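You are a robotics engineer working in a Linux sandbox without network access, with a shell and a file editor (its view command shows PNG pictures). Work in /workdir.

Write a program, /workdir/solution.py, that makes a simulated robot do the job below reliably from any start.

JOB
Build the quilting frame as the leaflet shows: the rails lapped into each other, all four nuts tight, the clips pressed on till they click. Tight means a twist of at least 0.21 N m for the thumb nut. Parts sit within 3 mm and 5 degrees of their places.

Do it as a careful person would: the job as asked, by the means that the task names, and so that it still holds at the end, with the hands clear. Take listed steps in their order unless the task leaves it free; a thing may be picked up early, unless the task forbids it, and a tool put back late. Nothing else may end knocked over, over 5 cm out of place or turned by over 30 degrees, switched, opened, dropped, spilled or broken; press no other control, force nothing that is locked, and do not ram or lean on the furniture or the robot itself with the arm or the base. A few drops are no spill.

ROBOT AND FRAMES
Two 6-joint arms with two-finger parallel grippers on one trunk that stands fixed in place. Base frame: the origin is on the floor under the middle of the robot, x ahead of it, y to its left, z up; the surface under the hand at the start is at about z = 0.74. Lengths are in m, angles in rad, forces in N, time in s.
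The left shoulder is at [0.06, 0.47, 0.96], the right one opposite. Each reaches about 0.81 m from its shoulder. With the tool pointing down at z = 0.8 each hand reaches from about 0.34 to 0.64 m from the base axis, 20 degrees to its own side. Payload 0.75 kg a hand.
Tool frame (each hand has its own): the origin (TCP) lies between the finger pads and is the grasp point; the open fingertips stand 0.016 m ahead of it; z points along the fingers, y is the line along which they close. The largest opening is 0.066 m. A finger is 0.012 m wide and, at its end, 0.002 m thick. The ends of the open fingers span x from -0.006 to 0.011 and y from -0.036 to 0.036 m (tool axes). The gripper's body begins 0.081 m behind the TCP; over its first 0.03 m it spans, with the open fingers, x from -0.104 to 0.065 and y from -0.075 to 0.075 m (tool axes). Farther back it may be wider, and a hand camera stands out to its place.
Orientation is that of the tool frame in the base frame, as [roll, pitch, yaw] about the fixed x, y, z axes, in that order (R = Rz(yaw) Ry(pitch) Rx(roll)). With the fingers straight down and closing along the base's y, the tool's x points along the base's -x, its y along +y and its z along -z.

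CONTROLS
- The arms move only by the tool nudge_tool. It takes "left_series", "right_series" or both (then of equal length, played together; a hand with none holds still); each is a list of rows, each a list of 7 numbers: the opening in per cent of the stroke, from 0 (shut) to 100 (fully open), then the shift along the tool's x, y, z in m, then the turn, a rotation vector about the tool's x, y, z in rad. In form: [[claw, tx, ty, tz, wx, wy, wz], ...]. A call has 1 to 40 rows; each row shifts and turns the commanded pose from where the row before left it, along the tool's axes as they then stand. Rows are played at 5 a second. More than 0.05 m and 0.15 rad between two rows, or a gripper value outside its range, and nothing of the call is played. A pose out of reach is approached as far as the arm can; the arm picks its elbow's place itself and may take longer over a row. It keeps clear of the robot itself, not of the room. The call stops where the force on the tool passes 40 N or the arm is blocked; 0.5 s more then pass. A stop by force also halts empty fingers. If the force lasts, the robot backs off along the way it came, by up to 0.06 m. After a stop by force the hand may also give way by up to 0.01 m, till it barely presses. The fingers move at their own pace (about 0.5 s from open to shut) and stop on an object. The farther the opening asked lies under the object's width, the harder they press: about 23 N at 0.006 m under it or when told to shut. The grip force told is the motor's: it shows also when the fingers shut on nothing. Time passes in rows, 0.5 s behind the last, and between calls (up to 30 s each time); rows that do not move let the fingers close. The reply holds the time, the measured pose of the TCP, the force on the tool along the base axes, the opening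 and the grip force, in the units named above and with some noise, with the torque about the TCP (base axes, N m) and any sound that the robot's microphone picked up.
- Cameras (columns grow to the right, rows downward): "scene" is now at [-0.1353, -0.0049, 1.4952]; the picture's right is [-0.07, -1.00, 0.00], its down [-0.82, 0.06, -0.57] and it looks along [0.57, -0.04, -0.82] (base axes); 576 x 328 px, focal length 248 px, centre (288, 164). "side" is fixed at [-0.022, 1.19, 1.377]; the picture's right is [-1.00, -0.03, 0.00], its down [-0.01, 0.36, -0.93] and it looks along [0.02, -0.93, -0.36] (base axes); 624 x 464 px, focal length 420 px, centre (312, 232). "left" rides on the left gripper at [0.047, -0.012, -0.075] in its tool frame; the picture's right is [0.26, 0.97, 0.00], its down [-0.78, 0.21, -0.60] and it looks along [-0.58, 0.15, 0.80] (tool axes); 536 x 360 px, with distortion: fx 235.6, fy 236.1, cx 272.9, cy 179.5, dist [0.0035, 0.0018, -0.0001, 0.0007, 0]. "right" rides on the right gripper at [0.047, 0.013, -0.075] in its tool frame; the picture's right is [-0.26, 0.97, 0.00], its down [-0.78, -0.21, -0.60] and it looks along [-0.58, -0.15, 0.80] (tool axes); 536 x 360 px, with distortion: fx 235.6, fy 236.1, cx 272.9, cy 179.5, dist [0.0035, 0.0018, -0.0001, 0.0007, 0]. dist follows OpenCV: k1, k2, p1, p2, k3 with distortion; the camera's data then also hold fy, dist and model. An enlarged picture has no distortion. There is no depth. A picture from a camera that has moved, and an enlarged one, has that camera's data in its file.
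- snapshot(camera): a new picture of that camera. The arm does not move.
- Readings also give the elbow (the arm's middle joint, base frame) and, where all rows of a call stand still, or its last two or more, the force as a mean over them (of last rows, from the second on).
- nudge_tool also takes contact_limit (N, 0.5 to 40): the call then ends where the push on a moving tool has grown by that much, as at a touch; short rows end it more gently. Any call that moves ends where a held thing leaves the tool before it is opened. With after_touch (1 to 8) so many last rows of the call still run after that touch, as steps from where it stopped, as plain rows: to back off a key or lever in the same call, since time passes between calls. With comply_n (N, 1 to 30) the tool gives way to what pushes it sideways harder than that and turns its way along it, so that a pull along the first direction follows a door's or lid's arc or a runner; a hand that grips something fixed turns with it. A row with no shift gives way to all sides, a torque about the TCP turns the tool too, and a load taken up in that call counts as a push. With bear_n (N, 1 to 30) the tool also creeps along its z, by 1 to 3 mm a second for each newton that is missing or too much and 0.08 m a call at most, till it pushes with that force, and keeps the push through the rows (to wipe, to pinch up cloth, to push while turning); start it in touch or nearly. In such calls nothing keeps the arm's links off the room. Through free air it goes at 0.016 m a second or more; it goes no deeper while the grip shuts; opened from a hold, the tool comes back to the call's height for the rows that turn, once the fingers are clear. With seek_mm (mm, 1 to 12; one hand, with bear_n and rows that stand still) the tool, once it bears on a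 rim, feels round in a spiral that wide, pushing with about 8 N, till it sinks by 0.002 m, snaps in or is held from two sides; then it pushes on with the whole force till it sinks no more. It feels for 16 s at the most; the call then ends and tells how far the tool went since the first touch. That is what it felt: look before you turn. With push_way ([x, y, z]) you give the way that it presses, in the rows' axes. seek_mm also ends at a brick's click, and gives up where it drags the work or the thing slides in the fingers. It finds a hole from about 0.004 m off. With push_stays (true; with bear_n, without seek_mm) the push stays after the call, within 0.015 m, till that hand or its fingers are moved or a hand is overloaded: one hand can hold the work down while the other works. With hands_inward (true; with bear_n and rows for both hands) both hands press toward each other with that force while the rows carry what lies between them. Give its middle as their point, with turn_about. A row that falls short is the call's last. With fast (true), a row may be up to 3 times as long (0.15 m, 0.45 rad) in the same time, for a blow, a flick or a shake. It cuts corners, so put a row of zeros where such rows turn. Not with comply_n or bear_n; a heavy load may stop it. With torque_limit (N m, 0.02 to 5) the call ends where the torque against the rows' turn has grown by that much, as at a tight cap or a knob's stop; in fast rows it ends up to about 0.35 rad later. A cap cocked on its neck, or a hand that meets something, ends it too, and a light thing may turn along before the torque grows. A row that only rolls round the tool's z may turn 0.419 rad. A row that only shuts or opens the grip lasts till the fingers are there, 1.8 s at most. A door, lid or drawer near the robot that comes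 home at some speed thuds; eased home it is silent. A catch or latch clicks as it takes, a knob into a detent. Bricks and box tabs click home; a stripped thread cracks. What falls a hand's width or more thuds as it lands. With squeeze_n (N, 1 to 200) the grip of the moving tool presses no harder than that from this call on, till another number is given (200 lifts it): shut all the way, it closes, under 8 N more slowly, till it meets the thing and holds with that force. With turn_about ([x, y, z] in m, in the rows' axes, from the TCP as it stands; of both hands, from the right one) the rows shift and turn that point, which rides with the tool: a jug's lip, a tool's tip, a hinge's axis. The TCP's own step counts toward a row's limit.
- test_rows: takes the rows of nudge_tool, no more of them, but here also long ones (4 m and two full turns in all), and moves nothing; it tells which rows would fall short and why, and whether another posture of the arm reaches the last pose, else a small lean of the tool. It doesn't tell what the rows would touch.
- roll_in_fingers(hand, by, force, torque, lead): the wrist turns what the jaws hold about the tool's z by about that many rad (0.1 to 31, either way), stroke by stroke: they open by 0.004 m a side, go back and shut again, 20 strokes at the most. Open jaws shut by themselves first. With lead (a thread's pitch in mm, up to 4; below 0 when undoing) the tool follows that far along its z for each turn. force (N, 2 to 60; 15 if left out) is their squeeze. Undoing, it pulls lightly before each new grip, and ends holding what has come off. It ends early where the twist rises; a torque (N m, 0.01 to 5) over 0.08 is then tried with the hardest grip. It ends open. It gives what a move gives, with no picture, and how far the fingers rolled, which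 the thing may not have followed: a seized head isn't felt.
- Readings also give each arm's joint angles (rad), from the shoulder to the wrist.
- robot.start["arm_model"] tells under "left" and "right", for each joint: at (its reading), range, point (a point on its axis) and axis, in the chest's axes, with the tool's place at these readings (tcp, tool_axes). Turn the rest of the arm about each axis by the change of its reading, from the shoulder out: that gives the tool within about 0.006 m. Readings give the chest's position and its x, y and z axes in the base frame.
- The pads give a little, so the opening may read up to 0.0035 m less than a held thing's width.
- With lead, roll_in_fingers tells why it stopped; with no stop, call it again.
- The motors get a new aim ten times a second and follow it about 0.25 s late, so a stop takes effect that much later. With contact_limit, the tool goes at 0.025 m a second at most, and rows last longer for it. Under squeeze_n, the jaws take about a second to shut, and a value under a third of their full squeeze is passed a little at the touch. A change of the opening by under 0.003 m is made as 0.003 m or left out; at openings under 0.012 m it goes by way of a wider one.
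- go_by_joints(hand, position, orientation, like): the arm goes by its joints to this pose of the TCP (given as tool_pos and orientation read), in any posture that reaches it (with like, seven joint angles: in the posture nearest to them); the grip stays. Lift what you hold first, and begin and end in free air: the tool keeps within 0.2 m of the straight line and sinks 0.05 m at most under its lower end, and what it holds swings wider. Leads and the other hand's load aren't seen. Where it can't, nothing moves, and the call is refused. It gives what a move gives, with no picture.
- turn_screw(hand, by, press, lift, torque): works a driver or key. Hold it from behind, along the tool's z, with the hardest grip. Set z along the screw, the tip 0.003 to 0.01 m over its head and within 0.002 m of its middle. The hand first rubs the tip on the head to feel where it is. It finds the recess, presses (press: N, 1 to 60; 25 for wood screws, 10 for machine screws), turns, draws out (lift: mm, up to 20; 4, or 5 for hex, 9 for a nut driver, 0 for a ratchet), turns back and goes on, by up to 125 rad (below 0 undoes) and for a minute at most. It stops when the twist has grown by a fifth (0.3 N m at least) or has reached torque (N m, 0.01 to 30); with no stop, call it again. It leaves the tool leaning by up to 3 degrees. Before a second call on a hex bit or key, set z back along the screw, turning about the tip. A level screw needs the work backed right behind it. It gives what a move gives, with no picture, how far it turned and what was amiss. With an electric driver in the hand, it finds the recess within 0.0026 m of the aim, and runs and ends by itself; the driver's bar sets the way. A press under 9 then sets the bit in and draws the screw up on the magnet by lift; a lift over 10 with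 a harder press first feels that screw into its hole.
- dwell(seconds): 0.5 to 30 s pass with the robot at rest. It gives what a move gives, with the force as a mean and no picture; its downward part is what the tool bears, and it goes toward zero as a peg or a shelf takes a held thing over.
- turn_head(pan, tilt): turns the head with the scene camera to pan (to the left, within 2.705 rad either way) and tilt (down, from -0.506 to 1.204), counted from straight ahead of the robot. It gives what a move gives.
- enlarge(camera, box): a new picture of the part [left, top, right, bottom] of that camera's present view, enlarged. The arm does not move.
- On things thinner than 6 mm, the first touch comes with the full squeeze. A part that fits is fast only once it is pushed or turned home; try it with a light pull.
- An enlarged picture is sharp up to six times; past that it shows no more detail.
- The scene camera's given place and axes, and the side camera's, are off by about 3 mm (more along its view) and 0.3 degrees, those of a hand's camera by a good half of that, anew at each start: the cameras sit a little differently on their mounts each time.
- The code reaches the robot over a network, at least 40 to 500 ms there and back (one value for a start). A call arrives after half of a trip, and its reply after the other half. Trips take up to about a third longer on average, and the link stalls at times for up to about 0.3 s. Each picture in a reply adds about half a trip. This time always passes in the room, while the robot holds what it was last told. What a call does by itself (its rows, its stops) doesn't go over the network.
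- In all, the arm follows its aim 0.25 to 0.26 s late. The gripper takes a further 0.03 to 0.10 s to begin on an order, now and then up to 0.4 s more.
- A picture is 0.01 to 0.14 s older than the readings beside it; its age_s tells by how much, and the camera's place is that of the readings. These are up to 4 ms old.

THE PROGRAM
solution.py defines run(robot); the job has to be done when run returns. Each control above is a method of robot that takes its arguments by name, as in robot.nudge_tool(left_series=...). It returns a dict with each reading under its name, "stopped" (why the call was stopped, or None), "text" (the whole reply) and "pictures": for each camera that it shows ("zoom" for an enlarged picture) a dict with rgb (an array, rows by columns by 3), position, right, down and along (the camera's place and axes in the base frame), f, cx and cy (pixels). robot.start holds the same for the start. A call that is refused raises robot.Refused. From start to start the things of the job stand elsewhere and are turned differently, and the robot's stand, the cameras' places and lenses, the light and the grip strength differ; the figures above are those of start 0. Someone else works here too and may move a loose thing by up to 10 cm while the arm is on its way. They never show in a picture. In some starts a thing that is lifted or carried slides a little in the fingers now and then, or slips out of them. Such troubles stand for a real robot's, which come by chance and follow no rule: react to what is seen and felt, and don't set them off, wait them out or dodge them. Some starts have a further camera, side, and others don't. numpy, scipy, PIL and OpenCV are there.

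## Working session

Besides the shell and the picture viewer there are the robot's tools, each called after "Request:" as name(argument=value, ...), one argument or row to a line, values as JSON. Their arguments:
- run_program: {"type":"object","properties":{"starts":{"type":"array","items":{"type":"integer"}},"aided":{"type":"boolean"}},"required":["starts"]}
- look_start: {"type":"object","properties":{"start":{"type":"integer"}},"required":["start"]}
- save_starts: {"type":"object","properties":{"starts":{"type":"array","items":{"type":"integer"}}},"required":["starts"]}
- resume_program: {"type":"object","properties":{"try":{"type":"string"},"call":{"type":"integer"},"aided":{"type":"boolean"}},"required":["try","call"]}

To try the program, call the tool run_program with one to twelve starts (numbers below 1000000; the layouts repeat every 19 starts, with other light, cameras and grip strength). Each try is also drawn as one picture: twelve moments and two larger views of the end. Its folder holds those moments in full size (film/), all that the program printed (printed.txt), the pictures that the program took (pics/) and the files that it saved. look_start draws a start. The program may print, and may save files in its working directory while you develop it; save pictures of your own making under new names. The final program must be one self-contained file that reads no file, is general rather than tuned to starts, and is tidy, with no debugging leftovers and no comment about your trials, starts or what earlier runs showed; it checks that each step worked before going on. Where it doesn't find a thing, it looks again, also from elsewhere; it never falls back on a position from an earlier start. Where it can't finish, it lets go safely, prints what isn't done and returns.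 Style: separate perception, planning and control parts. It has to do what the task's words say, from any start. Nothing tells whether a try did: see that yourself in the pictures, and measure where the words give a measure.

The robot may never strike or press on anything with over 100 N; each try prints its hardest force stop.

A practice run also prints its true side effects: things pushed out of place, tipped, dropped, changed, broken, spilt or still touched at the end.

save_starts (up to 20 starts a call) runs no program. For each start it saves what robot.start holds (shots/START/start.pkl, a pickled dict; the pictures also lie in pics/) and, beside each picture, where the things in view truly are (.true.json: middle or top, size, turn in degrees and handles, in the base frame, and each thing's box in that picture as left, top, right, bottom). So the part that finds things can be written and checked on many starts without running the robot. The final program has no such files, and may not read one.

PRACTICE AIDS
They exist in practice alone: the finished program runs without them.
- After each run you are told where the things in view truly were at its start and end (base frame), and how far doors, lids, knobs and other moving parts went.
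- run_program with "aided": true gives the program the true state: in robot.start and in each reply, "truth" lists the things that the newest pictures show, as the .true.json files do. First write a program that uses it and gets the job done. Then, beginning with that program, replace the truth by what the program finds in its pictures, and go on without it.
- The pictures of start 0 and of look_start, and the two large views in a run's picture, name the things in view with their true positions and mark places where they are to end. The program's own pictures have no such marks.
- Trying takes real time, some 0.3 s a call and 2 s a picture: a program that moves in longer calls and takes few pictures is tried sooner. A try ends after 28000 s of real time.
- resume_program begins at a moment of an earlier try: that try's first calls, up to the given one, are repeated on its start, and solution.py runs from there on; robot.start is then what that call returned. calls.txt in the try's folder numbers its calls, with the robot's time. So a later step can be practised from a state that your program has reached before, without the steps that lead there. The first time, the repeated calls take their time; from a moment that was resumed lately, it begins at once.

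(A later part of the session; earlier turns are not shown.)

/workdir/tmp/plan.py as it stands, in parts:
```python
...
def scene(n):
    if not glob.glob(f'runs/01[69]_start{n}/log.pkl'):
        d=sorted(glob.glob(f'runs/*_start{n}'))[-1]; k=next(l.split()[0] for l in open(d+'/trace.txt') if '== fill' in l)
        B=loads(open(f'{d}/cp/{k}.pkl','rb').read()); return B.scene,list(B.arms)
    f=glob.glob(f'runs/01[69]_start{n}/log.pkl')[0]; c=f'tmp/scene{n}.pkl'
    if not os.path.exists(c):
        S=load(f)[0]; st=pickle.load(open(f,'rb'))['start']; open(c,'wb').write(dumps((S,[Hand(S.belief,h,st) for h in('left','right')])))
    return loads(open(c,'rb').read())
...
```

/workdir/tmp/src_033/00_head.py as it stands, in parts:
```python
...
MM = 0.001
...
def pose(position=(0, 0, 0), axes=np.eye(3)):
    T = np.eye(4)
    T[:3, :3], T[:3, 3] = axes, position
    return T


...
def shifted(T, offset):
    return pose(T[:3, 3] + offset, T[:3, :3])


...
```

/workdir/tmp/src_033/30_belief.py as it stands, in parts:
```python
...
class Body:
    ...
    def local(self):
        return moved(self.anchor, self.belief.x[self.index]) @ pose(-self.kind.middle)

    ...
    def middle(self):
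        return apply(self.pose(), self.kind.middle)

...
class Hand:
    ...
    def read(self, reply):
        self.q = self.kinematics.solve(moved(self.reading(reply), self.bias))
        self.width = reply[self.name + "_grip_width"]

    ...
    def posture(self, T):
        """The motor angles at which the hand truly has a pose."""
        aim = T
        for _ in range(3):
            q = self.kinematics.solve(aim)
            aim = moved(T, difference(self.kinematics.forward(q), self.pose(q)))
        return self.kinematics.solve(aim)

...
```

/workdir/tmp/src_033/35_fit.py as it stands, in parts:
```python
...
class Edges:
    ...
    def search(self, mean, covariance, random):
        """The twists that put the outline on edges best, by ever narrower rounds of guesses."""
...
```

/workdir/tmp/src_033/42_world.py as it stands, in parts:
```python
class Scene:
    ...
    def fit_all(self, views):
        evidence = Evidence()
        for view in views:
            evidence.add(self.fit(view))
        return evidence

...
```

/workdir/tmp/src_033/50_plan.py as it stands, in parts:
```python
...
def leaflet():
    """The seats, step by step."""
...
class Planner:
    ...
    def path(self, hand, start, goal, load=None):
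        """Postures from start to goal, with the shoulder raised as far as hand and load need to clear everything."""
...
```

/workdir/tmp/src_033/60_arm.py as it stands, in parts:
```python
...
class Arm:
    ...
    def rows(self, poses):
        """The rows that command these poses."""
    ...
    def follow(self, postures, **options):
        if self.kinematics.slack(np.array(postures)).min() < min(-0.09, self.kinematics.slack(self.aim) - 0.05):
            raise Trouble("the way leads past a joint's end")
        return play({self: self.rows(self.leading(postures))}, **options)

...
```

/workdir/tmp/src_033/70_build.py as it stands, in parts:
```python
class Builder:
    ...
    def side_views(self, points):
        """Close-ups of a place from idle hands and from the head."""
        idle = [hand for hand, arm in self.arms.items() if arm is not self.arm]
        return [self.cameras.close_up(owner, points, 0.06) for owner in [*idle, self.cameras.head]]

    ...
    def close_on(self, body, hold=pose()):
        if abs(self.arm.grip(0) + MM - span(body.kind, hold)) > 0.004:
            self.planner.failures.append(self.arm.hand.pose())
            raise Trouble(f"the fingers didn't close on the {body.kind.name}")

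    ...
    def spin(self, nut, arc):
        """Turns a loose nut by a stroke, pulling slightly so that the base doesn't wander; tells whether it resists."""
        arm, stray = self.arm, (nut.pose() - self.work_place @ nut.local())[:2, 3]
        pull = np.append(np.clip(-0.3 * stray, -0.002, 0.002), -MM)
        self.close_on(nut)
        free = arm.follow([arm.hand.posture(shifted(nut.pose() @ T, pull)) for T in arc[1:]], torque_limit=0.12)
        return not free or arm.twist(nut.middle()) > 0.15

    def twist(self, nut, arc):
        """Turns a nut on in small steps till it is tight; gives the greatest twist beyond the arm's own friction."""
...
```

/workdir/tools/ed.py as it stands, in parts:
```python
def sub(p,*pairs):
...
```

```bash
cd /workdir; cat dev/tracer.py; grep -n "== fill" runs/032_start110/trace.txt | tail -9; cat tools/seg.sh; cat tools/off.py
```

```text
"""dev harness: text trace, overlays, checkpoints for resume"""
import os,sys,json,glob,resource
from dbg import *
from core import *
import core
np.set_printoptions(precision=1,suppress=True,linewidth=250)
class Tap(Spy):
    n=0; t=0; last=None
    def __getattr__(s,name):
        f=getattr(s._r,name)
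        def g(**kw):
            r=f(**kw); s.n+=1; s.truth=r.get('truth') or s.truth; s.t=r.get('time_s',s.t)
            if name in('nudge_tool','roll_in_fingers'):
                s.last=r; e=[l for l in extra(r) if l.strip() and 'so far' not in l]; h='left' if 'left_series' in kw or kw.get('hand')=='left' else 'right'
                CALLS.write(f"{s.n} {s.t:.0f} {h[0]} rows{len(kw.get(h+'_series',[]))} { {k:v for k,v in kw.items() if 'series' not in k} or ''} p{r[h+'_tool_pos']} F{r[h+'_force']} T{r[h+'_torque']} w{r[h+'_grip_width']} g{r[h+'_gripper_force']} {e or ''}\n"); CALLS.flush()
                if e: say('!',[l[:75] for l in e],r[h+'_force'])
            return r
        return g
D=[0]; R=None; B=None
def say(*a): LOG.write(f'{R.n:4d} {R.t:4.0f} '+' '*D[0]+' '.join(str(x) for x in a)+'\n'); LOG.flush()
def nm(x):
    if isinstance(x,Body): return x.kind.name+str(x.index[0]//6)
    if isinstance(x,Seat): return f'{x.kind.name}@{(x.place[:2,3]*1000).round()}'
    if isinstance(x,Hand): return x.name
    if isinstance(x,(float,np.floating)): return '%.4g'%x
    if isinstance(x,(bool,np.bool_,str,int)): return str(x)
    return ''
def spy(cls,name,after=None,before=True):
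    f=getattr(cls,name,None)
    if f is None: return
    def g(s,*a,**k):
        if before: say(name,*map(nm,a),safe(before,s,*a) if callable(before) else '')
        D[0]+=1
        try: r=f(s,*a,**k)
        except Exception as e:
            if not hasattr(e,'told'): e.told=1; say('TROUBLE',e if isinstance(e,Trouble) else traceback.format_exc(limit=-4))
            raise
        finally: D[0]-=1
        if after: say(name+':',safe(after,s,r,*a))
        return r
    setattr(cls,name,g)
def truth(b):
    l=[t for t in R.truth or [] if KINDS.get(t['name']) is b.kind]
    if not l: return ''
    t=min(l,key=lambda t:size(t['centre']-b.middle()))
    return '' if size(t['centre']-b.middle())>.03 else f"true-belief {(apply(true_pose(t),b.kind.middle)-b.middle())*1000} z{t['foot_top_z'][0]} tilt{t['tilt']} yaw{t['yaw']}"
def brief(ev,only=None): return ' '.join('%s%d'%(b.kind.name[:2],min(9,ev.found[b]/ev.sought[b]*10)) for b in ev.sought)
def keep(view): safe(lambda:cv2.imwrite(f'ov/{R.n:04d}{view.owner.name[0]}.jpg',overlay(view,1)[...,::-1]))
def safe(f,*a):
    try: return f(*a)
    except Exception as e: return f'LOGBUG {e!r}'
def hook():
    tilt=lambda T:int(round(np.arctan2(-T[2,0],-T[2,2])/DEG))
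    for n in 'survey look_round draw_base_near set_down bring_over put_on recover tighten hunt press_home wiggle fetch'.split(): spy(Builder,n)
    spy(Builder,'examine',lambda s,r,b:f'{b.middle()*1000} up {b.pose()[2,:3]} {truth(b)}')
    spy(Scene,'reconsider',lambda s,r,b,w,c:f'{r} up {b.pose()[2,:3]}',False)
    spy(Scene,'find_among',lambda s,r,b,*a:f'{r} {FA} {FA.clear() or ""}',False)
    FA=[]; fa=Scene.fit_all
    def fit_all(s,views):
        r=fa(s,views); f=sys._getframe(1)
        if f.f_code.co_name=='find_among': FA.append(round(float(r.share(f.f_locals['body'])),2))
        return r
    Scene.fit_all=fit_all
    spy(Builder,'approach',None,lambda s,b,h:f'{s.arm.name} tilt {tilt(h)} at {b.middle()*1000} up {b.pose()[:3,2]*57}')
    spy(Builder,'pick',lambda s,r,b,hand,h:f'in hand {difference(b.local()@pose(b.kind.middle),inverse(h)@pose(b.kind.middle))*[1e3,1e3,1e3,57,57,57]}',False)
    of=Builder.offsets; seen=[0]
    def offsets(s,seat):
        r=of(s,seat)
        if seen[0]!=R.n: seen[0]=R.n; say('offsets',(r*1000).ravel(),'F',s.arm.reply[s.arm.name+'_force'] if s.arm else '')
        return r
    Builder.offsets=offsets
    spy(Builder,'inspect',lambda s,r,seat,rise:f'{r} {(apply(seat.body.local(),seat.kind.middle)-apply(seat.place,seat.kind.middle))*1e3} {truth(seat.body)}',False); spy(Builder,'twist',lambda s,r,b,arc:f'{r:.2f} {TW} arc {len(arc)} z {b.local()[2,3]*1e3-101:.1f} {truth(b)} {TW.clear() or ""}',False)
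    TW=[]; tw=Arm.twist; Arm.twist=lambda s,p:(TW.append(round(float(tw(s,p)),2)),tw(s,p))[1]
    spy(Arm,'press',lambda s,r,*a:f'{r} F {s.reply[s.name+"_force"]}',False)
    spy(Arm,'settle',lambda s,r,*a:'%.2f'%(r*1e3),False)
    spy(Scene,'survey',lambda s,r,*a:f'known {len(s.known())} base {s.base.middle()*1000} {heading(s.base.pose()[:3,0])/DEG:.1f} fallen {[nm(b) for b in s.known() if b.pose()[2,2]<.8]}',False)
    tr=Scene.track
    def track(s,view,watched):
        P=[b.local()@pose(b.kind.middle) for b in watched]; r=tr(s,view,watched); keep(view)
        say('look',brief(r),*[f'| {nm(b)} {difference(b.local()@pose(b.kind.middle),p)*[1e3,1e3,1e3,57,57,57]}' for b,p in zip(watched,P)]); return r
    Scene.track=track; ft=Scene.fit
    def fit(s,view,bodies=None):
        P=B.held and B.held.local(); r=ft(s,view,bodies)
        if sys._getframe(1).f_code.co_name not in('track','confirm','refine') and not FA: keep(view); say('fit',view.owner.name,brief(r),difference(B.held.local(),P)*[1e3,1e3,1e3,57,57,57] if B.held in r.sought else '')
        return r
    Scene.fit=fit
    for n in('fill','tighten','recover','examine','inspect'):
        if not hasattr(Builder,n): continue
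        def cp(s,*a,f=getattr(Builder,n),n=n):
            open(f'cp/{R.n}.pkl','wb').write(dumps(s)); n=='fill' and say('==',n,*map(nm,a),'rss',rss()); r=f(s,*a)
            return r
        setattr(Builder,n,cp)
def main(body=None,resume=None):
    def run(robot):
        global R,B,LOG,CALLS
        for d in('ov','cp'): os.makedirs(d,exist_ok=True)
        R=Tap(robot); LOG=open('trace.txt','w'); CALLS=open('moves.txt','w'); hook()
        try:
            if resume:
                R.n=resume[1]; B=loads(open(f'/workdir/runs/{resume[0]}/cp/{resume[1]}.pkl','rb').read(),R)
                new=leaflet()
                for a,b in zip(sum(new,[]),sum(B.steps,[])): a.body,a.done,a.place=b.body,b.done,b.place
                B.steps=new; B.troubles=(Trouble,robot.Refused,ValueError,IndexError,cv2.error)
            else: B=Builder(R)
            try: body(B,R) if body else (B.build(),print(B.report()),say('BUILT'))
            except B.troubles as t: say('GIVE UP',t); B.give_up(); print(B.report())
        except Exception: print(traceback.format_exc(limit=-3)); say(traceback.format_exc())
        open(f'cp/{R.n}.pkl','wb').write(dumps(B)); say('END cpu',int(time.process_time()),'rss',resource.getrusage(0).ru_maxrss//1000)
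    return run
445: 634  930 == fill thumb nut@[110.  75.] rss 138
568:1051 1394 == fill thumb nut@[110. -75.] rss 138
646:1260 1703 == fill thumb nut@[-110.   75.] rss 138
725:1472 2010 == fill thumb nut@[-110.  -75.] rss 138
811:1630 2286 == fill thumb nut@[-110.  -75.] rss 188
831:1670 2334 == fill clip@[110.   0.] rss 137
856:1719 2386 == fill clip@[ 0. 75.] rss 137
881:1759 2432 == fill clip@[  0. -75.] rss 137
906:1805 2482 == fill clip@[-110.    0.] rss 137
#!/bin/bash
# seg.sh RUN from to [file]
awk -v a=$2 -v b=$3 '$1>=a && $1<=b' /workdir/runs/$1/${4:-trace}.txt | sed 's/  */ /g' | cut -c1-${W:-170}
"""offline helpers: pictures by call number, checkpoints"""
import sys,json,glob; sys.path.insert(0,'/workdir/dev')
from dbg import *
from core import *
np.set_printoptions(precision=2,suppress=True,linewidth=200)
def pics(run):
    d=f'/workdir/runs/{run}'; calls=[l.split() for l in open(d+'/calls.txt')]
    fs=sorted(glob.glob(d+'/pics/*.json'),key=lambda f:int(f.split('/')[-1].split('_')[0]))
    fs=[f for f in fs if not f.split('/')[-1].startswith('000_')]
    cs=[int(c[0]) for c in calls if c[3] in('snapshot','enlarge')]
    assert len(fs)==len(cs),(len(fs),len(cs))
    return dict(zip(cs,fs))
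def pic(f):
    p=json.load(open(f)); p['rgb']=cv2.imread(f[:-4]+'png')[...,::-1].copy(); return p
def cp(run,n): return loads(open(f'/workdir/runs/{run}/cp/{n}.pkl','rb').read())
def view(B,p,name):
    o=B.cameras.head if name=='scene' else B.cameras.hands[name]; o.read_picture(p); return View(p,o,list(B.cameras.hands.values()))
def ortho(v,T,xs,ys,z,res=0.1):
    g=np.stack(np.meshgrid(np.arange(*xs,res),np.arange(*ys,res),[z]),-1)[:,:,0]*MM
    im=cv2.remap(v.rgb,v.project(apply(T,g)).astype(np.float32),None,cv2.INTER_CUBIC)
    for x in range(int(xs[0]),int(xs[1])): c=int((x-xs[0])/res); im[:14 if x%5==0 else 6,c]=255; x%5==0 and cv2.putText(im,str(x),(c-8,26),0,.35,(255,255,255))
    for y in range(int(ys[0]),int(ys[1])): im[int((y-ys[0])/res),:14 if y%5==0 else 6]=255
    return im
```

```bash
cd /workdir; W=130 tools/seg.sh 032_start110 1490 1635 | grep -v "^.*fit \|offsets" | tail -48; W=200 tools/seg.sh 032_start110 1500 1630 moves | grep -B2 torque_limit | tail -22
```

```text
1492 2036 look ba9 lo9 lo9 sh9 sh8 le7 cl9 cl9 th8 th8 wa9 wa9 | thumb nut16 [-0.1 -0. 0.2 0.1 -1.1 -0. ]
1496 2038 settle: 0.40
1499 2042 look ba9 lo9 lo8 sh8 le7 cl9 cl9 th8 th9 wa9 wa9 | thumb nut16 [ 0.1 -0. -0.1 -0.1 0.9 0. ]
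1504 2044 settle: 0.61
1506 2046 look ba9 lo9 sh9 le7 cl9 cl9 th9 th9 wa9 wa9 | thumb nut16 [-0.1 0.1 0.3 0. 0.6 -0. ]
1510 2051 look ba9 lo9 lo9 sh9 sh9 le9 le9 le9 le9 cl9 cl9 cl9 th9 th9 th9 wa9 wa9 wa9 | base0 [-0.1 0.1 -0. -0. 0. 0.1]
1513 2051 find_among: True [1.0] 
1513 2051 inspect: True [-0.6 -0.1 7.5] 
1513 2051 tighten thumb nut@[-110. -75.] 
1513 2051 approach thumb nut16 right tilt 0 at [ 330.6 -203.6 856.2] up [-0.1 0. 57. ]
1516 2057 look ba8 lo9 lo9 sh9 le9 th9 | base0 [-0. -0. 0. 0. -0. -0.] | thumb nut16 [-0.4 -0.1 0.1 0. 0. 0. ]
1518 2059 look ba9 lo9 lo9 sh8 th9 wa6 | base0 [ 0. -0. -0. -0. -0. 0.] | thumb nut16 [-0. 0. 0. 0. 0. 0.]
1520 2061 look ba9 lo9 lo8 sh9 th9 wa8 | base0 [ 0. -0. -0. -0. -0. 0.] | thumb nut16 [ 0. -0. -0. -0. 0. 0.]
1522 2063 settle: 0.61
1525 2066 settle: 1.00
1531 2084 look ba9 lo9 sh8 th9 wa9 | base0 [ 0.3 -0. -0. -0. -0. -0.1]
1533 2085 settle: 0.89
1539 2100 look ba9 lo9 lo9 sh8 th9 wa9 | base0 [-0.2 0.3 0. 0. 0. 0.1]
1539 2100 settle: 0.65
1545 2115 look ba9 lo9 sh8 th9 wa9 | base0 [ 0.1 -0.4 -0. -0. -0. -0.1]
1546 2116 settle: 0.57
1552 2132 look ba9 lo9 sh8 th9 wa9 | base0 [ 0.1 -0.2 -0. -0. 0. -0. ]
1555 2134 settle: 0.92
1561 2148 look ba9 lo9 sh8 th9 wa9 | base0 [ 0. 0.1 -0. -0. 0. -0. ]
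1561 2148 settle: 0.69
1563 2156 ! ['stopped in row 24 (right hand): the torque grew by the amount asked; the co'] [0.5, 0.5, 0.2]
1568 2165 look ba9 lo9 sh9 th9 wa9 | base0 [ 0.1 -1. -0. -0. 0. 0.3]
1572 2167 settle: 0.94
1578 2183 look ba9 lo9 sh9 th9 wa9 | base0 [ 0.1 0.2 -0. -0. 0. 0. ]
1578 2183 settle: 0.62
1584 2199 look ba9 lo9 sh9 th9 wa8 | base0 [-0. -0. -0. -0. 0. -0.1]
1586 2199 settle: 0.90
1592 2214 look ba9 lo9 sh8 th9 wa9 | base0 [ 0.4 -0.2 -0. -0. 0. -0.1]
1592 2214 settle: 0.57
1598 2230 look ba9 lo9 sh8 th9 wa8 | base0 [-0.2 0.4 -0. -0. 0. 0. ]
1598 2230 settle: 0.97
1604 2245 look ba9 lo9 sh8 th9 wa6 | base0 [ 0.2 -0.1 -0. -0. 0. 0.1]
1604 2245 settle: 0.86
1610 2260 look ba9 lo9 th8 wa7 | base0 [-0.1 0. -0. -0. 0. -0. ]
1612 2260 settle: 0.95
1614 2267 ! ['stopped in row 19 (right hand): the torque grew by the amount asked; the co'] [1.5, 0.8, 1.8]
1619 2273 look ba0 lo1 lo4 sh2 th2 | base0 [ 0.1 0.9 0. 0. 0. -0.1]
1619 2273 TROUBLE the base isn't seen where it should be
1619 2273 recover 
1622 2278 survey 
1630 2286 survey: known 21 base [ 434. -157.9 749.1] -4.0 fallen []
1630 2286 == fill thumb nut@[-110. -75.] rss 188
1634 2300 look ba8 lo9 lo9 sh9 sh9 le9 le9 le9 le9 cl9 cl9 cl9 cl9 th9 th9 th8 th9 wa9 wa9 wa9 wa9 | base0 [ 0.3 -0.4 0.6 -0. -0.2
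1579 2184 r rows2 p[0.3301, -0.2061, 0.8678] F[3.1, 3.3, -0.4] T[-0.06, 0.11, -0.04] w0.0264 g33.0 
1580 2191 r rows25 {'torque_limit': 0.12} p[0.3344, -0.2101, 0.8668] F[-0.2, 0.3, 2.4] T[-0.05, 0.17, 0.05] w0.0264 g32.7 
--
1583 2199 r rows26 p[0.3309, -0.2056, 0.8664] F[3.0, 2.7, -0.6] T[0.0, 0.04, 0.02] w0.0414 g0.1 
1587 2200 r rows2 p[0.3304, -0.206, 0.8665] F[2.1, 2.2, 0.6] T[0.04, -0.01, -0.05] w0.0264 g33.0 
1588 2206 r rows25 {'torque_limit': 0.12} p[0.334, -0.2095, 0.8653] F[1.1, 1.0, 2.1] T[-0.08, 0.18, 0.04] w0.0264 g33.0 
--
1591 2214 r rows26 p[0.3302, -0.2056, 0.8668] F[2.4, 1.5, -1.4] T[-0.02, 0.02, 0.02] w0.0412 g0.0 
1593 2215 r rows2 p[0.3301, -0.2058, 0.8669] F[2.7, 2.2, 0.1] T[-0.04, 0.06, -0.03] w0.0264 g32.8 
1594 2222 r rows25 {'torque_limit': 0.12} p[0.3345, -0.21, 0.8657] F[0.2, 0.0, 2.0] T[-0.09, 0.29, 0.02] w0.0264 g32.6 
--
1597 2230 r rows26 p[0.331, -0.2053, 0.8657] F[3.0, 2.3, -0.9] T[-0.03, 0.07, -0.01] w0.0412 g0.1 
1599 2231 r rows2 p[0.3301, -0.2057, 0.8654] F[3.4, 2.0, -0.8] T[0.06, -0.06, -0.01] w0.0264 g32.9 
1600 2237 r rows25 {'torque_limit': 0.12} p[0.3342, -0.2098, 0.8644] F[1.3, 0.7, 1.4] T[-0.01, 0.2, 0.05] w0.0264 g33.2 
--
1603 2245 r rows26 p[0.33, -0.2049, 0.8654] F[3.0, 2.8, -0.6] T[-0.02, 0.05, -0.02] w0.0412 g0.0 
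1605 2246 r rows2 p[0.3298, -0.2051, 0.8654] F[1.7, 3.1, 0.3] T[0.11, -0.1, -0.04] w0.0264 g33.4 
1606 2252 r rows25 {'torque_limit': 0.12} p[0.3347, -0.2107, 0.8637] F[1.0, 1.0, 1.5] T[-0.05, 0.22, 0.07] w0.0264 g32.9 
--
1609 2260 r rows26 p[0.3311, -0.2054, 0.8644] F[2.7, 1.9, -0.8] T[0.01, 0.03, 0.0] w0.0412 g0.0 
1613 2261 r rows2 p[0.3306, -0.2057, 0.8644] F[1.6, 0.7, 0.0] T[0.09, -0.01, -0.04] w0.0264 g32.7 
1614 2267 r rows25 {'torque_limit': 0.12} p[0.3415, -0.2078, 0.8621] F[1.5, 0.8, 1.8] T[-0.01, 0.05, 0.0] w0.0 g16.8 ['stopped in row 19 (right hand): the torque grew by the amount asked; the commande
```

```bash
cd /workdir; python3 - <<'E'
import glob,re,numpy as np
for d in sorted(glob.glob('runs/032_*')):
    L=open(d+'/moves.txt').read().split('\n'); out=[]
    for i,l in enumerate(L):
        if 'torque_limit' in l:
            T=eval(re.search(r' T(\[.*?\])',l)[1]); w=float(re.search(r' w([-\d.]+)',l)[1]); g=float(re.search(r' g([-\d.]+)',l)[1]); m=re.search(r'row (\d+)',l); n=re.search(r'rows(\d+)',l)[1]
            if m or T[2]>0.15: out.append(f"{m[1] if m else '-'}/{n}:T{T[2]:.2f},w{w*1e3:.1f}")
    print(d[-3:],f'g{g:.0f}',' '.join(out))
E
grep -h "twist:" runs/032_start110/trace.txt runs/032_start99/trace.txt runs/032_start109/trace.txt| cut -c1-220
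```

```text
101 g33 9/25:T-0.03,w26.9 25/25:T-0.01,w26.5 6/25:T-0.03,w26.2 20/25:T-0.01,w26.7 9/25:T-0.04,w26.7 19/25:T-0.04,w26.5 7/25:T-0.03,w26.2 25/25:T0.03,w26.2 23/25:T-0.07,w26.2 25/25:T-0.07,w26.9 7/25:T-0.05,w26.9 25/25:T-0.03,w26.5 9/25:T-0.06,w26.2 23/25:T-0.05,w27.1 20/25:T-0.03,w26.9 6/25:T-0.09,w26.2 18/25:T-0.06,w26.7 25/25:T0.00,w0.0 3/24:T-0.28,w26.2
103 g33 22/25:T-0.06,w26.8 25/25:T-0.03,w26.4 24/25:T0.01,w26.4 25/25:T-0.04,w26.4 5/25:T-0.08,w26.4 7/25:T-0.02,w26.8 3/25:T-0.06,w26.8 20/25:T-0.02,w26.8 7/25:T-0.06,w26.4 25/25:T-0.05,w26.8
104 g27 5/25:T-0.05,w27.0 6/25:T-0.04,w26.4 25/25:T-0.06,w27.0 5/17:T-0.03,w26.7 6/17:T-0.05,w26.4 4/17:T-0.07,w26.4 5/17:T-0.05,w26.7 6/17:T-0.02,w26.4 3/17:T-0.03,w26.4 -/25:T0.24,w26.4
105 g29 4/17:T-0.09,w26.5 8/25:T-0.03,w26.9 24/25:T-0.06,w26.5 24/25:T-0.04,w26.5 10/17:T-0.03,w26.5 23/25:T0.00,w26.5
106 g32 25/25:T0.02,w26.4 9/25:T-0.10,w26.4 -/25:T0.40,w26.4 21/25:T-0.05,w26.4 20/25:T-0.03,w27.0 17/25:T-0.05,w26.4 5/25:T-0.02,w26.7 18/25:T-0.02,w26.7 23/25:T-0.02,w27.0 23/25:T0.01,w26.4 25/25:T-0.02,w26.4
107 g33 9/25:T-0.05,w26.8 11/25:T-0.04,w26.4 9/25:T-0.06,w26.2 7/25:T-0.03,w27.0 8/25:T-0.06,w26.6 11/25:T-0.04,w26.8 9/25:T-0.06,w26.4 25/25:T-0.01,w26.2 25/25:T-0.04,w26.2 21/25:T-0.03,w27.0 25/25:T-0.09,w26.2 24/25:T-0.03,w27.0 24/25:T-0.04,w27.0 4/25:T-0.07,w26.2 7/25:T-0.04,w27.0 8/25:T-0.04,w27.0 7/25:T-0.07,w26.6 5/25:T-0.04,w26.8 4/25:T-0.07,w26.8 10/25:T-0.04,w27.0 5/25:T-0.06,w27.0 7/25:T-0.05,w26.2 18/25:T-0.02,w26.2 25/25:T0.00,w26.4
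108 g33 8/17:T-0.02,w26.2 -/17:T0.38,w26.8 5/25:T-0.06,w26.2 25/25:T-0.04,w27.0 6/25:T-0.02,w26.2 5/25:T-0.01,w26.2 22/25:T-0.02,w27.0 22/25:T-0.01,w26.2 24/25:T-0.02,w26.2 25/25:T-0.05,w26.4 25/25:T-0.06,w27.0 24/25:T-0.05,w26.2
109 g33 10/13:T-0.04,w26.4 11/12:T-0.22,w26.4 3/25:T-0.04,w26.8 17/25:T-0.05,w26.8 13/25:T-0.02,w26.4 25/25:T0.00,w26.8 25/25:T0.01,w26.8 3/25:T-0.03,w26.8 25/25:T-0.07,w26.8 16/25:T0.00,w27.1 25/25:T-0.04,w26.4 24/25:T0.00,w26.6 7/25:T-0.01,w26.8 7/25:T-0.04,w26.4 8/25:T-0.03,w26.4
110 g33 3/13:T-0.05,w26.4 15/25:T-0.05,w26.4 25/25:T0.00,w26.8 6/25:T-0.07,w26.4 24/25:T-0.02,w26.4 19/25:T0.00,w0.0 3/24:T-0.32,w26.4
111 g33 -/17:T0.41,w26.9 15/17:T-0.07,w26.3 -/17:T0.42,w26.9 24/25:T-0.03,w26.3 25/25:T0.02,w26.9 3/24:T-0.11,w26.3 6/25:T-0.01,w26.3 6/25:T-0.02,w26.3 25/25:T-0.02,w26.6 6/25:T-0.03,w26.3 25/25:T-0.04,w26.3 -/25:T0.35,w26.9
113 g28 -/25:T0.30,w27.1 -/25:T0.22,w26.4 9/25:T-0.05,w26.4 22/25:T-0.06,w26.4 6/25:T-0.06,w26.4 18/25:T-0.03,w26.6 23/25:T-0.06,w26.6 6/25:T-0.03,w26.4 6/25:T-0.08,w26.4 5/25:T-0.09,w27.1
t99 g33 -/9:T0.17,w26.2 -/13:T0.24,w26.5 5/25:T-0.02,w26.7 4/25:T-0.06,w26.5 7/25:T-0.02,w27.0 8/25:T-0.04,w27.0 25/25:T-0.05,w26.2 3/25:T-0.05,w26.7 7/25:T-0.04,w26.5 19/25:T-0.03,w26.5 19/25:T-0.04,w26.2 7/25:T-0.04,w26.2 8/25:T-0.07,w26.2 8/25:T0.01,w26.5 8/25:T-0.06,w26.7 8/25:T-0.06,w26.7 7/25:T-0.09,w26.7
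 853 1224  twist: 0.03 [0.09, 0.07, 0.06, 0.08, 0.03, 0.07, 0.08, 0.04, 0.1, 0.08, 0.09, 0.09, 0.04, 0.05, 0.06, 0.07, 0.11, 0.08, 0.08, 0.08, 0.1, 0.09, 0.12, 0.1, 0.03, 0.05, 0.08, 0.08, 0.08, 0.06, 0.05, 0.05, 0.02, 0
 884 1250  twist: 0.05 [0.08, 0.14, 0.13, 0.07, 0.1, 0.05, 0.12, 0.08, 0.07, 0.08, 0.09, 0.06, 0.03, 0.04, 0.04, 0.01, 0.05, 0.04, 0.06, 0.03, 0.06, 0.06, 0.08] arc 13 z 0.9  
 916 1277  twist: 0.05 [0.06, 0.09, 0.1, 0.08, 0.08, 0.11, 0.12, 0.06, 0.1, 0.05, 0.06, 0.02, 0.05, 0.05, -0.01, -0.02, 0.0, 0.05, 0.06, 0.08, 0.03, 0.09, 0.06] arc 13 z 0.6  
 947 1304  twist: 0.01 [0.1, 0.1, 0.11, 0.03, 0.11, 0.1, 0.1, 0.06, 0.07, 0.09, 0.05, 0.01, 0.05, 0.07, 0.03, 0.02, 0.02, 0.04, 0.02, 0.08, 0.05, 0.05, 0.06] arc 13 z 0.4  
 977 1330  twist: 0.02 [0.07, 0.06, 0.07, 0.1, 0.09, 0.04, 0.04, 0.1, 0.06, 0.08, 0.07, 0.06, 0.02, 0.03, 0.05, -0.03, 0.0, 0.02, 0.01, 0.03, 0.06, 0.06, 0.05] arc 13 z 0.2  
1008 1356  twist: 0.02 [0.08, 0.09, 0.12, 0.09, 0.09, 0.11, 0.06, 0.1, 0.09, 0.07, 0.07, 0.07, 0.08, 0.04, 0.01, -0.0, 0.0, 0.05, 0.06, 0.03, 0.03, 0.05, 0.07] arc 13 z 0.0  
1038 1381  twist: 0.29 [0.05, 0.09, 0.11, 0.13, 0.09, 0.1, 0.05, 0.09, 0.08, 0.06, 0.06, 0.09, 0.03, 0.05, 0.04, 0.06, 0.09, 0.15, 0.22, 0.26, 0.28, 0.33, 0.35] arc 13 z -0.4  
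1049 1391  twist: 0.35 [0.08, 0.21, 0.41, 0.45] arc 13 z -0.5  
1217 1664  twist: 0.05 [0.06, 0.06, 0.03, 0.06, 0.02, 0.05, 0.02, 0.04, 0.06, 0.04, 0.06, 0.02, 0.05, 0.05, 0.05, 0.05, 0.05, 0.05, 0.05, 0.03, 0.08, 0.06, 0.07, 0.05, 0.01, 0.05, 0.06, 0.07, 0.02, 0.05, 0.04, 0.03, 0.01
1247 1690  twist: 0.34 [0.05, 0.04, 0.06, 0.05, 0.06, -0.03, 0.03, 0.04, 0.08, 0.06, 0.09, 0.09, 0.06, 0.11, 0.11, 0.14, 0.18, 0.2, 0.21, 0.27, 0.34, 0.38, 0.38] arc 25 z -0.2  
1258 1699  twist: 0.39 [0.01, 0.22, 0.36, 0.43] arc 25 z -0.3  
1414 1960  twist: 0.07 [0.04, 0.05, 0.03, 0.07, 0.05, 0.06, 0.05, 0.06, -0.01, 0.06, -0.02, 0.03, 0.01, 0.03, 0.05, 0.01, 0.07, 0.02, 0.04, 0.02, 0.05, 0.04, 0.04, -0.0, -0.02, 0.07, 0.02, 0.01, 0.04, 0.02, 0.02, 0.02, 0
1444 1985  twist: 0.07 [-0.0, 0.03, 0.06, 0.06, 0.01, 0.05, 0.06, 0.07, 0.01, 0.05, 0.04, 0.02, 0.04, 0.02, 0.03, 0.02, -0.0, 0.03, 0.02, 0.01, -0.02, 0.04, 0.01] arc 25 z -0.1  
1470 2007  twist: 0.34 [-0.0, 0.05, 0.07, 0.04, 0.02, 0.1, 0.05, 0.09, 0.09, 0.09, 0.06, 0.1, 0.18, 0.18, 0.23, 0.3, 0.34, 0.34] arc 25 z -0.1  
1668 2330  twist: 0.37 [0.02, 0.03, 0.06, 0.05, 0.08, 0.02, 0.05, 0.04, 0.02, 0.05, 0.07, 0.02, 0.14, 0.29, 0.36, 0.42] arc 25 z -0.4  
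 964 1362  twist: 0.39 [0.07, 0.06, 0.07, 0.05, 0.06, 0.05, 0.09, 0.12, 0.07, 0.08, 0.07, 0.12, 0.07, 0.1, 0.07, 0.11, 0.05, 0.07, 0.09, 0.07, 0.08, 0.07, 0.07, 0.07, 0.07, 0.1, 0.11, 0.08, 0.09, 0.08, 0.05, 0.07, 0.04, 
1180 1681  twist: 0.39 [0.05, 0.06, 0.08, 0.11, 0.05, 0.07, 0.09, 0.03, 0.11, 0.09, 0.09, 0.06, 0.07, 0.08, 0.08, 0.08, 0.07, 0.07, 0.07, 0.09, 0.08, 0.03, 0.05, 0.27, 0.0, 0.25, 0.34, 0.46] arc 13 z -0.1  
1384 1963  twist: 0.12 [0.03, 0.01, 0.07, 0.07, 0.06, 0.02, 0.05, -0.03, 0.05, 0.03, 0.03, 0.03, 0.07, 0.08, 0.05, 0.06, 0.03, 0.03, 0.04, 0.1, 0.07, 0.06, 0.03, 0.01, 0.06, 0.06, 0.04, 0.06, 0.02, 0.03] arc 25 z 1.7  
1414 1988  twist: 0.05 [0.0, 0.03, 0.06, 0.04, 0.04, 0.0, -0.0, 0.02, 0.03, 0.02, 0.01, 0.06, 0.0, 0.0, 0.03, 0.04, 0.04, 0.05, 0.06, 0.03, 0.05, 0.04, 0.05] arc 25 z 1.5  
1444 2014  twist: 0.03 [0.02, 0.05, 0.01, 0.04, 0.01, 0.04, 0.03, 0.04, 0.04, 0.05, 0.02, 0.06, 0.04, 0.0, 0.03, 0.05, 0.04, 0.01, 0.04, 0.06, 0.05, 0.05, 0.04] arc 25 z 1.3  
1474 2040  twist: 0.12 [-0.04, 0.05, 0.04, 0.02, 0.04, 0.06, 0.06, 0.09, 0.05, 0.07, 0.08, 0.03, 0.07, -0.0, 0.05, 0.04, 0.07, 0.06, 0.06, 0.02, 0.03, 0.0, 0.06] arc 25 z 1.1  
1505 2067  twist: 0.08 [-0.0, 0.05, 0.06, 0.07, 0.04, 0.02, 0.04, 0.04, 0.04, 0.02, 0.05, 0.02, 0.06, 0.04, 0.05, 0.05, 0.05, 0.05, 0.06, 0.09, 0.04, 0.06, 0.05] arc 25 z 0.8  
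1535 2092  twist: 0.02 [0.05, 0.03, 0.02, 0.08, 0.07, 0.06, 0.04, 0.05, 0.04, 0.01, 0.07, 0.04, 0.05, 0.05, 0.03, 0.1, 0.03, 0.07, 0.05, 0.04, 0.05, 0.04, 0.04] arc 25 z 0.5  
1565 2117  twist: 0.06 [0.02, 0.04, 0.02, 0.04, 0.0, 0.0, 0.06, 0.04, -0.02, 0.03, 0.07, 0.05, 0.05, 0.04, 0.07, 0.08, 0.01, 0.04, 0.05, 0.04, 0.02, 0.04, 0.03] arc 25 z 0.4  
1595 2143  twist: 0.02 [0.04, 0.05, 0.02, 0.03, 0.03, 0.03, 0.09, 0.01, 0.04, 0.06, 0.04, 0.06, 0.05, 0.0, 0.02, 0.01, 0.04, 0.05, -0.01, 0.04, 0.04, 0.02, 0.02] arc 25 z 0.1  
1625 2168  twist: 0.23 [0.02, 0.06, 0.05, 0.02, 0.05, 0.04, 0.05, 0.04, 0.04, 0.09, 0.07, 0.09, 0.09, 0.1, 0.12, 0.17, 0.15, 0.22, 0.24, 0.26, 0.2, 0.17, 0.16] arc 25 z -0.1  
1639 2180  twist: 0.35 [0.02, 0.14, 0.16, 0.31, 0.29, 0.35, 0.39] arc 25 z -0.3  
1870 2510  twist: 0.04 [0.08, 0.03, 0.05, 0.09, 0.07, 0.04, 0.04, -0.0, 0.05, 0.02, 0.04, 0.03, 0.03, 0.05, 0.03, 0.02, 0.04, 0.03, 0.06, 0.03, 0.05, 0.06, 0.04, 0.02, 0.04, 0.06, 0.06, 0.02, 0.05, 0.03, 0.02, 0.01] arc 
1893 2529  twist: 0.37 [-0.03, 0.04, 0.07, 0.04, 0.09, 0.02, 0.08, 0.14, 0.16, 0.22, 0.24, 0.32, 0.35] arc 25 z -0.4  
 846 1330  twist: 0.37 [0.1, 0.09, 0.09, 0.08, 0.09, 0.09, 0.12, 0.06, 0.08, 0.07, 0.09, 0.08, 0.11, 0.08, 0.07, 0.09, 0.09, 0.11, 0.12, 0.09, 0.13, 0.11, 0.1, 0.18, 0.35, 0.39, 0.45, 0.5] arc 13 z 0.1  
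1027 1622  twist: 0.07 [0.11, 0.01, 0.03, 0.04, 0.06, 0.06, 0.05, 0.01, 0.08, -0.01, 0.03, 0.05, 0.06, 0.05, 0.02, -0.0, 0.03, 0.01, 0.06, 0.04, 0.06, 0.06, 0.04, 0.06, 0.03, 0.01, 0.05, 0.04, 0.02, 0.02, 0.03, 0.06] arc
1057 1650  twist: 0.06 [0.01, 0.04, 0.06, 0.02, 0.0, 0.06, 0.03, 0.04, 0.06, 0.05, 0.04, 0.05, 0.07, 0.04, 0.04, 0.05, 0.08, 0.05, 0.02, 0.1, 0.03, 0.04, 0.1] arc 25 z 0.7  
1087 1678  twist: 0.13 [-0.04, 0.0, 0.03, 0.05, 0.02, 0.07, 0.04, 0.03, 0.05, 0.04, 0.04, 0.04, 0.09, 0.04, 0.04, 0.05, 0.06, 0.06, 0.05, 0.09, 0.09, 0.04, 0.07] arc 25 z 0.5  
1117 1706  twist: 0.10 [-0.01, 0.09, 0.08, 0.06, 0.08, 0.06, 0.01, 0.03, 0.05, 0.09, 0.1, 0.08, 0.03, 0.07, 0.07, 0.07, 0.09, 0.07, 0.04, 0.06, 0.05, 0.09, 0.07] arc 25 z 0.4  
1139 1727  twist: 0.39 [-0.03, 0.06, 0.08, 0.07, 0.03, 0.1, 0.17, 0.21, 0.21, 0.13, 0.1, 0.21, 0.26, 0.35, 0.38] arc 25 z 0.1  
1310 1986  twist: 0.10 [0.03, -0.0, 0.03, 0.01, -0.02, 0.03, 0.04, 0.01, 0.0, 0.04, 0.0, 0.05, 0.06, 0.03, 0.05, 0.02, -0.0, 0.05, 0.02, 0.02, 0.06, 0.09, 0.07, 0.02, 0.04, 0.03, 0.02] arc 25 z 1.8  
1341 2015  twist: 0.02 [0.03, 0.08, 0.02, 0.08, 0.03, 0.04, 0.05, -0.0, 0.05, 0.04, 0.07, 0.04, 0.02, 0.03, 0.02, -0.0, 0.03, 0.03, 0.03, 0.02, 0.04, 0.03, 0.02] arc 25 z 1.7  
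1371 2043  twist: 0.04 [0.03, 0.04, 0.02, 0.01, 0.03, 0.02, 0.03, -0.01, 0.04, 0.07, 0.02, 0.08, 0.05, 0.06, 0.02, 0.04, 0.05, 0.02, 0.06, 0.04, 0.03, 0.02, 0.02] arc 25 z 1.5  
1401 2071  twist: 0.04 [0.02, 0.1, 0.03, 0.03, 0.06, 0.06, -0.01, 0.01, 0.05, 0.05, 0.01, 0.02, 0.05, 0.01, 0.01, -0.01, 0.02, 0.0, 0.04, 0.0, 0.06, 0.04, 0.03] arc 25 z 1.1  
1432 2101  twist: 0.05 [0.01, 0.07, 0.05, 0.04, 0.01, 0.08, 0.04, 0.04, 0.02, 0.02, 0.05, 0.02, 0.03, 0.02, 0.02, 0.04, 0.01, 0.03, 0.03, 0.04, 0.05, 0.06, 0.02] arc 25 z 0.9  
1462 2129  twist: 0.08 [-0.01, 0.05, 0.02, 0.02, 0.07, 0.06, 0.04, 0.1, 0.05, -0.01, 0.03, 0.01, 0.01, 0.03, 0.0, 0.05, -0.03, 0.03, 0.03, 0.04, 0.02, 0.05, 0.04] arc 25 z 0.6  
1493 2158  twist: 0.08 [-0.03, 0.04, 0.06, 0.05, -0.02, 0.03, 0.04, 0.02, -0.01, 0.02, 0.0, 0.02, 0.03, 0.03, 0.03, -0.03, 0.02, 0.07, 0.03, 0.01, 0.04, 0.04, -0.01] arc 25 z 0.5  
1524 2187  twist: 0.03 [0.04, 0.06, 0.06, 0.01, 0.03, 0.02, 0.01, 0.06, 0.07, 0.04, 0.03, 0.03, 0.03, 0.05, 0.02, 0.04, 0.05, 0.03, 0.02, 0.05, 0.0, 0.06, 0.04] arc 25 z 0.2  
1554 2215  twist: 0.04 [0.02, 0.03, 0.03, 0.05, 0.05, 0.03, 0.05, 0.01, 0.03, 0.03, 0.03, 0.03, 0.05, 0.02, 0.04, 0.07, 0.06, 0.04, 0.06, 0.04, 0.0, 0.02, 0.03] arc 25 z 0.0  
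1582 2241  twist: 0.35 [0.04, 0.04, 0.01, 0.05, 0.07, 0.04, 0.07, 0.07, 0.06, 0.09, 0.13, 0.17, 0.16, 0.17, 0.21, 0.27, 0.32, 0.32, 0.36, 0.42] arc 25 z -0.3  
1766 2513  twist: 0.06 [0.06, -0.02, 0.03, 0.01, 0.07, -0.01, 0.01, 0.01, 0.08, 0.03, 0.01, -0.01, 0.05, 0.06, 0.05, 0.06, 0.07, 0.02, 0.01, 0.05, 0.03, 0.01, -0.0, -0.01, 0.01, 0.02, 0.05, 0.05, 0.02, 0.01] arc 25 z 2.0
1796 2541  twist: 0.04 [0.03, 0.06, 0.08, 0.07, 0.01, 0.01, 0.02, 0.05, 0.04, 0.04, 0.04, 0.0, -0.04, 0.07, 0.04, 0.05, 0.05, 0.03, 0.06, 0.01, 0.03, 0.05, 0.05] arc 25 z 1.7  
1826 2569  twist: 0.08 [0.01, 0.05, 0.04, 0.1, 0.07, 0.04, 0.04, 0.0, 0.04, -0.01, 0.05, 0.05, 0.03, -0.01, 0.0, -0.0, 0.06, 0.07, -0.02, 0.05, 0.06, 0.01, 0.0] arc 25 z 1.4  
1857 2598  twist: 0.09 [-0.01, 0.04, 0.08, 0.05, 0.06, 0.05, 0.04, 0.03, 0.02, -0.01, 0.02, 0.02, 0.02, 0.0, 0.04, 0.01, 0.05, 0.07, 0.09, 0.02, 0.07, 0.04, 0.04] arc 25 z 1.2  
1888 2627  twist: 0.08 [-0.0, 0.02, 0.08, 0.06, 0.01, 0.08, 0.05, 0.05, 0.05, 0.09, 0.02, 0.03, -0.02, 0.03, 0.02, 0.03, -0.02, 0.01, 0.07, 0.08, 0.03, -0.01, 0.03] arc 25 z 1.0  
1919 2657  twist: 0.06 [-0.0, 0.04, 0.04, 0.04, -0.01, 0.03, 0.06, 0.06, 0.01, 0.07, 0.06, 0.01, 0.03, 0.04, 0.0, 0.03, 0.05, 0.05, -0.01, 0.04, 0.06, 0.0, 0.06] arc 25 z 0.6  
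1949 2684  twist: 0.06 [0.02, 0.01, 0.02, 0.01, 0.08, 0.07, 0.04, 0.03, 0.06, 0.03, -0.03, -0.0, 0.03, 0.0, 0.03, 0.05, 0.02, 0.07, 0.05, 0.01, 0.01, 0.04, -0.01] arc 25 z 0.4  
1979 2713  twist: 0.12 [-0.04, 0.03, 0.06, 0.07, 0.04, 0.05, 0.06, 0.04, 0.02, 0.04, 0.05, 0.03, 0.07, 0.05, 0.06, 0.09, 0.01, 0.01, 0.02, 0.05, 0.08, 0.07, 0.06] arc 25 z 0.0  
2009 2741  twist: 0.09 [-0.01, 0.04, 0.03, 0.08, 0.04, 0.02, 0.08, 0.04, 0.04, 0.06, 0.03, 0.02, 0.06, 0.08, 0.05, 0.07, 0.05, 0.06, 0.02, 0.08, 0.08, 0.09, 0.03] arc 25 z -0.2  
2041 2771  twist: 0.34 [-0.02, 0.0, 0.05, 0.06, 0.03, 0.07, 0.03, 0.05, 0.03, 0.02, 0.05, 0.1, 0.04, 0.05, 0.03, 0.05, 0.13, 0.15, 0.22, 0.26, 0.28, 0.35] arc 25 z -0.4  
```

```bash
cd /workdir; python3 - <<'E'
import glob,re
for d in sorted(glob.glob('runs/032_*')):
    out=[]; n=0
    for l in open(d+'/trace.txt'):
        if ' tighten ' in l: n=0; seen=False
        if 'twist:' in l:
            n+=1; v=float(l.split('twist:')[1].split()[0])
            if v>0.16 and not seen: seen=True; out.append(f"{re.search(r' z ([-0-9.]+)',l)[1]}({n})")
    print(d[-3:],*out)
E
```

```text
101 -0.0(6) 0.3(6) -0.3(5) -0.4(1)
103 -0.0(10) 0.4(9) -0.0(8) -0.9(4)
104 0.1(8) 0.2(8) -0.1(8) -0.1(1)
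105 0.0(8) 0.1(6) -0.3(4) -0.3(6)
106 0.6(3) 0.3(1) 0.0(9) -0.2(7)
107 -0.0(9) -0.1(8) -0.1(9) -0.3(7)
108 0.1(1) -0.1(3) 0.0(7) -0.0(9)
109 0.1(1) 0.1(5) -0.3(10) -0.4(10)
110 -0.4(7) -0.2(2) -0.1(3) -0.4(1)
111 0.2(1) -0.4(1) -0.1(1) -0.7(1)
113 0.1(1) -0.1(1) -0.2(9) -0.1(6)
t99 -0.1(1) -0.1(1) -0.1(9) -0.4(2)
```

```bash
cd /workdir; cat tools/ed.py; python3 - <<'E'
import sys; sys.path.insert(0,'tools')
from ed import sub
sub('70_',
'''        down, enough = False, self.TWIST
        for count in range(14 + 480 // len(arc)):
            if down:
''','''        down, enough = False, self.TWIST
        for count in range(14 + 480 // len(arc)):
            height = nut.local()[2, 3] - seat.place[2, 3]
            if down and height < 0.002:
''',
'''                enough = max(self.LEAST_TWIST, enough - 0.03 * (seat.twist > 0.18))
            else:
                down = self.spin(nut, arc)
''','''                down, enough = seat.twist > 0.12, max(self.LEAST_TWIST, enough - 0.03 * (seat.twist > 0.18))
            else:
                down = self.spin(nut, arc, 1 if height < 0.0015 else len(arc))
''',
'''                self.scene.fit_all(self.side_views(nut.middle()))
                down = down and nut.local()[2, 3] < seat.place[2, 3] + 0.002
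''','''                self.scene.fit_all(self.side_views(nut.middle()))
''',
'''    def spin(self, nut, arc):
        """Turns a loose nut by a stroke, pulling slightly so that the base doesn't wander; tells whether it resists."""
        arm, stray = self.arm, (nut.pose() - self.work_place @ nut.local())[:2, 3]
        pull = np.append(np.clip(-0.3 * stray, -0.002, 0.002), -MM)
        self.close_on(nut)
        free = arm.follow([arm.hand.posture(shifted(nut.pose() @ T, pull)) for T in arc[1:]], torque_limit=0.12)
        return not free or arm.twist(nut.middle()) > 0.15
''','''    def spin(self, nut, arc, stride):
        """Turns a loose nut by a stroke, feeling its twist after each stride; tells whether it resists."""
        arm, postures = self.arm, [self.arm.hand.posture(shifted(nut.pose() @ T, -Z * MM)) for T in arc]
        self.close_on(nut)
        for k in range(1, len(arc), stride):
            if not arm.follow(postures[k:k + stride], torque_limit=0.16) or arm.twist(nut.middle()) > 0.15:
                return True
        return False
''',
'''        self.steps, self.arm, self.held, self.work_place = leaflet(), None, None, None
''','''        self.steps, self.arm, self.held = leaflet(), None, None
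''',
'''        self.work_place = self.base.pose()
''','')
E
diff <(cat tmp/src_033/*.py) <(cat src/*.py) | grep -c '^[<>]'; sed -n '/def tighten/,/# ---- The whole/p' src/70_build.py
```

```text
def sub(p,*pairs):
    import glob
    p=glob.glob(f'/workdir/src/{p}*')[0] if '/' not in p else p
    s=open(p).read()
    for a,b in zip(pairs[::2],pairs[1::2]):
        if '...<>...' in a:
            h,t=a.split('...<>...'); assert s.count(h)==1,(p,h,s.count(h)); i=s.index(h); j=s.index(t,i+len(h)) if t else len(s); s=s[:i]+b+s[j:]
        else:
            assert s.count(a)==1,(p,a,s.count(a)); s=s.replace(a,b)
    open(p,'w').write(s)
24
    def tighten(self, seat):
        """Runs a nut down stroke by stroke, then twists it tight."""
        nut = seat.body
        on_stud = pose([*seat.place[:2, 3], nut.local()[2, 3]])
        nut.put(self.base.pose() @ on_stud, doubt([0.3, 0.3, 0.6], 0.1), self.base)
        hand, arc = self.planner.stroke(nut)
        self.use(hand)
        self.approach(nut, arc[0])
        down, enough = False, self.TWIST
        for count in range(14 + 480 // len(arc)):
            height = nut.local()[2, 3] - seat.place[2, 3]
            if down and height < 0.002:
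                seat.twist = self.twist(nut, arc)
                if seat.twist > enough:
                    self.let_go()
                    return
                down, enough = seat.twist > 0.12, max(self.LEAST_TWIST, enough - 0.03 * (seat.twist > 0.18))
            else:
                down = self.spin(nut, arc, 1 if height < 0.0015 else len(arc))
            if self.off_centre(nut, arc) > 0.009:
                raise Trouble("the fingers slid off the nut")
            reached = np.argmax(np.sum((nut.pose() @ arc)[:, :3, 1] * hand.pose()[:3, 1], axis=1))
            self.arm.grip(span(NUT) + FINGER_ROOM)
            self.arm.affirm()
            self.expect(self.arm.follow([hand.posture(nut.pose() @ T) for T in arc[reached::-1]]))
            nut.anchor[2, 3] -= min(self.PITCH * reached / 48, max(0, nut.local()[2, 3] - seat.place[2, 3]))
            nut.loosen(doubt([0, 0, 0.3 + 0.7 * down], 0))
            self.base.loosen(self.base.freedom() / 4)
            self.look(self.base)
            if down or count % 4 == 3:
                self.scene.fit_all(self.side_views(nut.middle()))
            if self.arm.settle(nut.pose() @ arc[0], self.PADS, MM, 4) > 0.003:
                raise Trouble("the fingers don't get round the nut")
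        raise Trouble("the nut doesn't get tight")

    def off_centre(self, nut, arc):
        """How far the hand has strayed from turning about a nut's axis."""
        return size((apply(self.arm.hand.pose() @ inverse(arc[0]), NUT.middle) - nut.middle())[:2])

    def spin(self, nut, arc, stride):
        """Turns a loose nut by a stroke, feeling its twist after each stride; tells whether it resists."""
        arm, postures = self.arm, [self.arm.hand.posture(shifted(nut.pose() @ T, -Z * MM)) for T in arc]
        self.close_on(nut)
        for k in range(1, len(arc), stride):
            if not arm.follow(postures[k:k + stride], torque_limit=0.16) or arm.twist(nut.middle()) > 0.15:
                return True
        return False

    def twist(self, nut, arc):
        """Turns a nut on in small steps till it is tight; gives the greatest twist beyond the arm's own friction."""
        arm, twists, greatest = self.arm, [0], 0
        angles = np.arange(3, min(7.5 * (len(arc) - 1), 70), 3) * DEG
        poses = [turned(nut.pose() @ arc[0], -Z * angle, nut.middle()) for angle in angles]
        self.move(poses[0])
        idle = arm.twist(nut.middle())
        self.close_on(nut)
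        for T in poses[1:]:
            self.move(T)
            twists.append(arm.twist(nut.middle()) - idle)
            greatest = max(greatest, np.mean(twists[-2:]))
            if greatest > self.TWIST or self.off_centre(nut, arc) > 0.005:
                break
        return greatest

    # ---- The whole job
```

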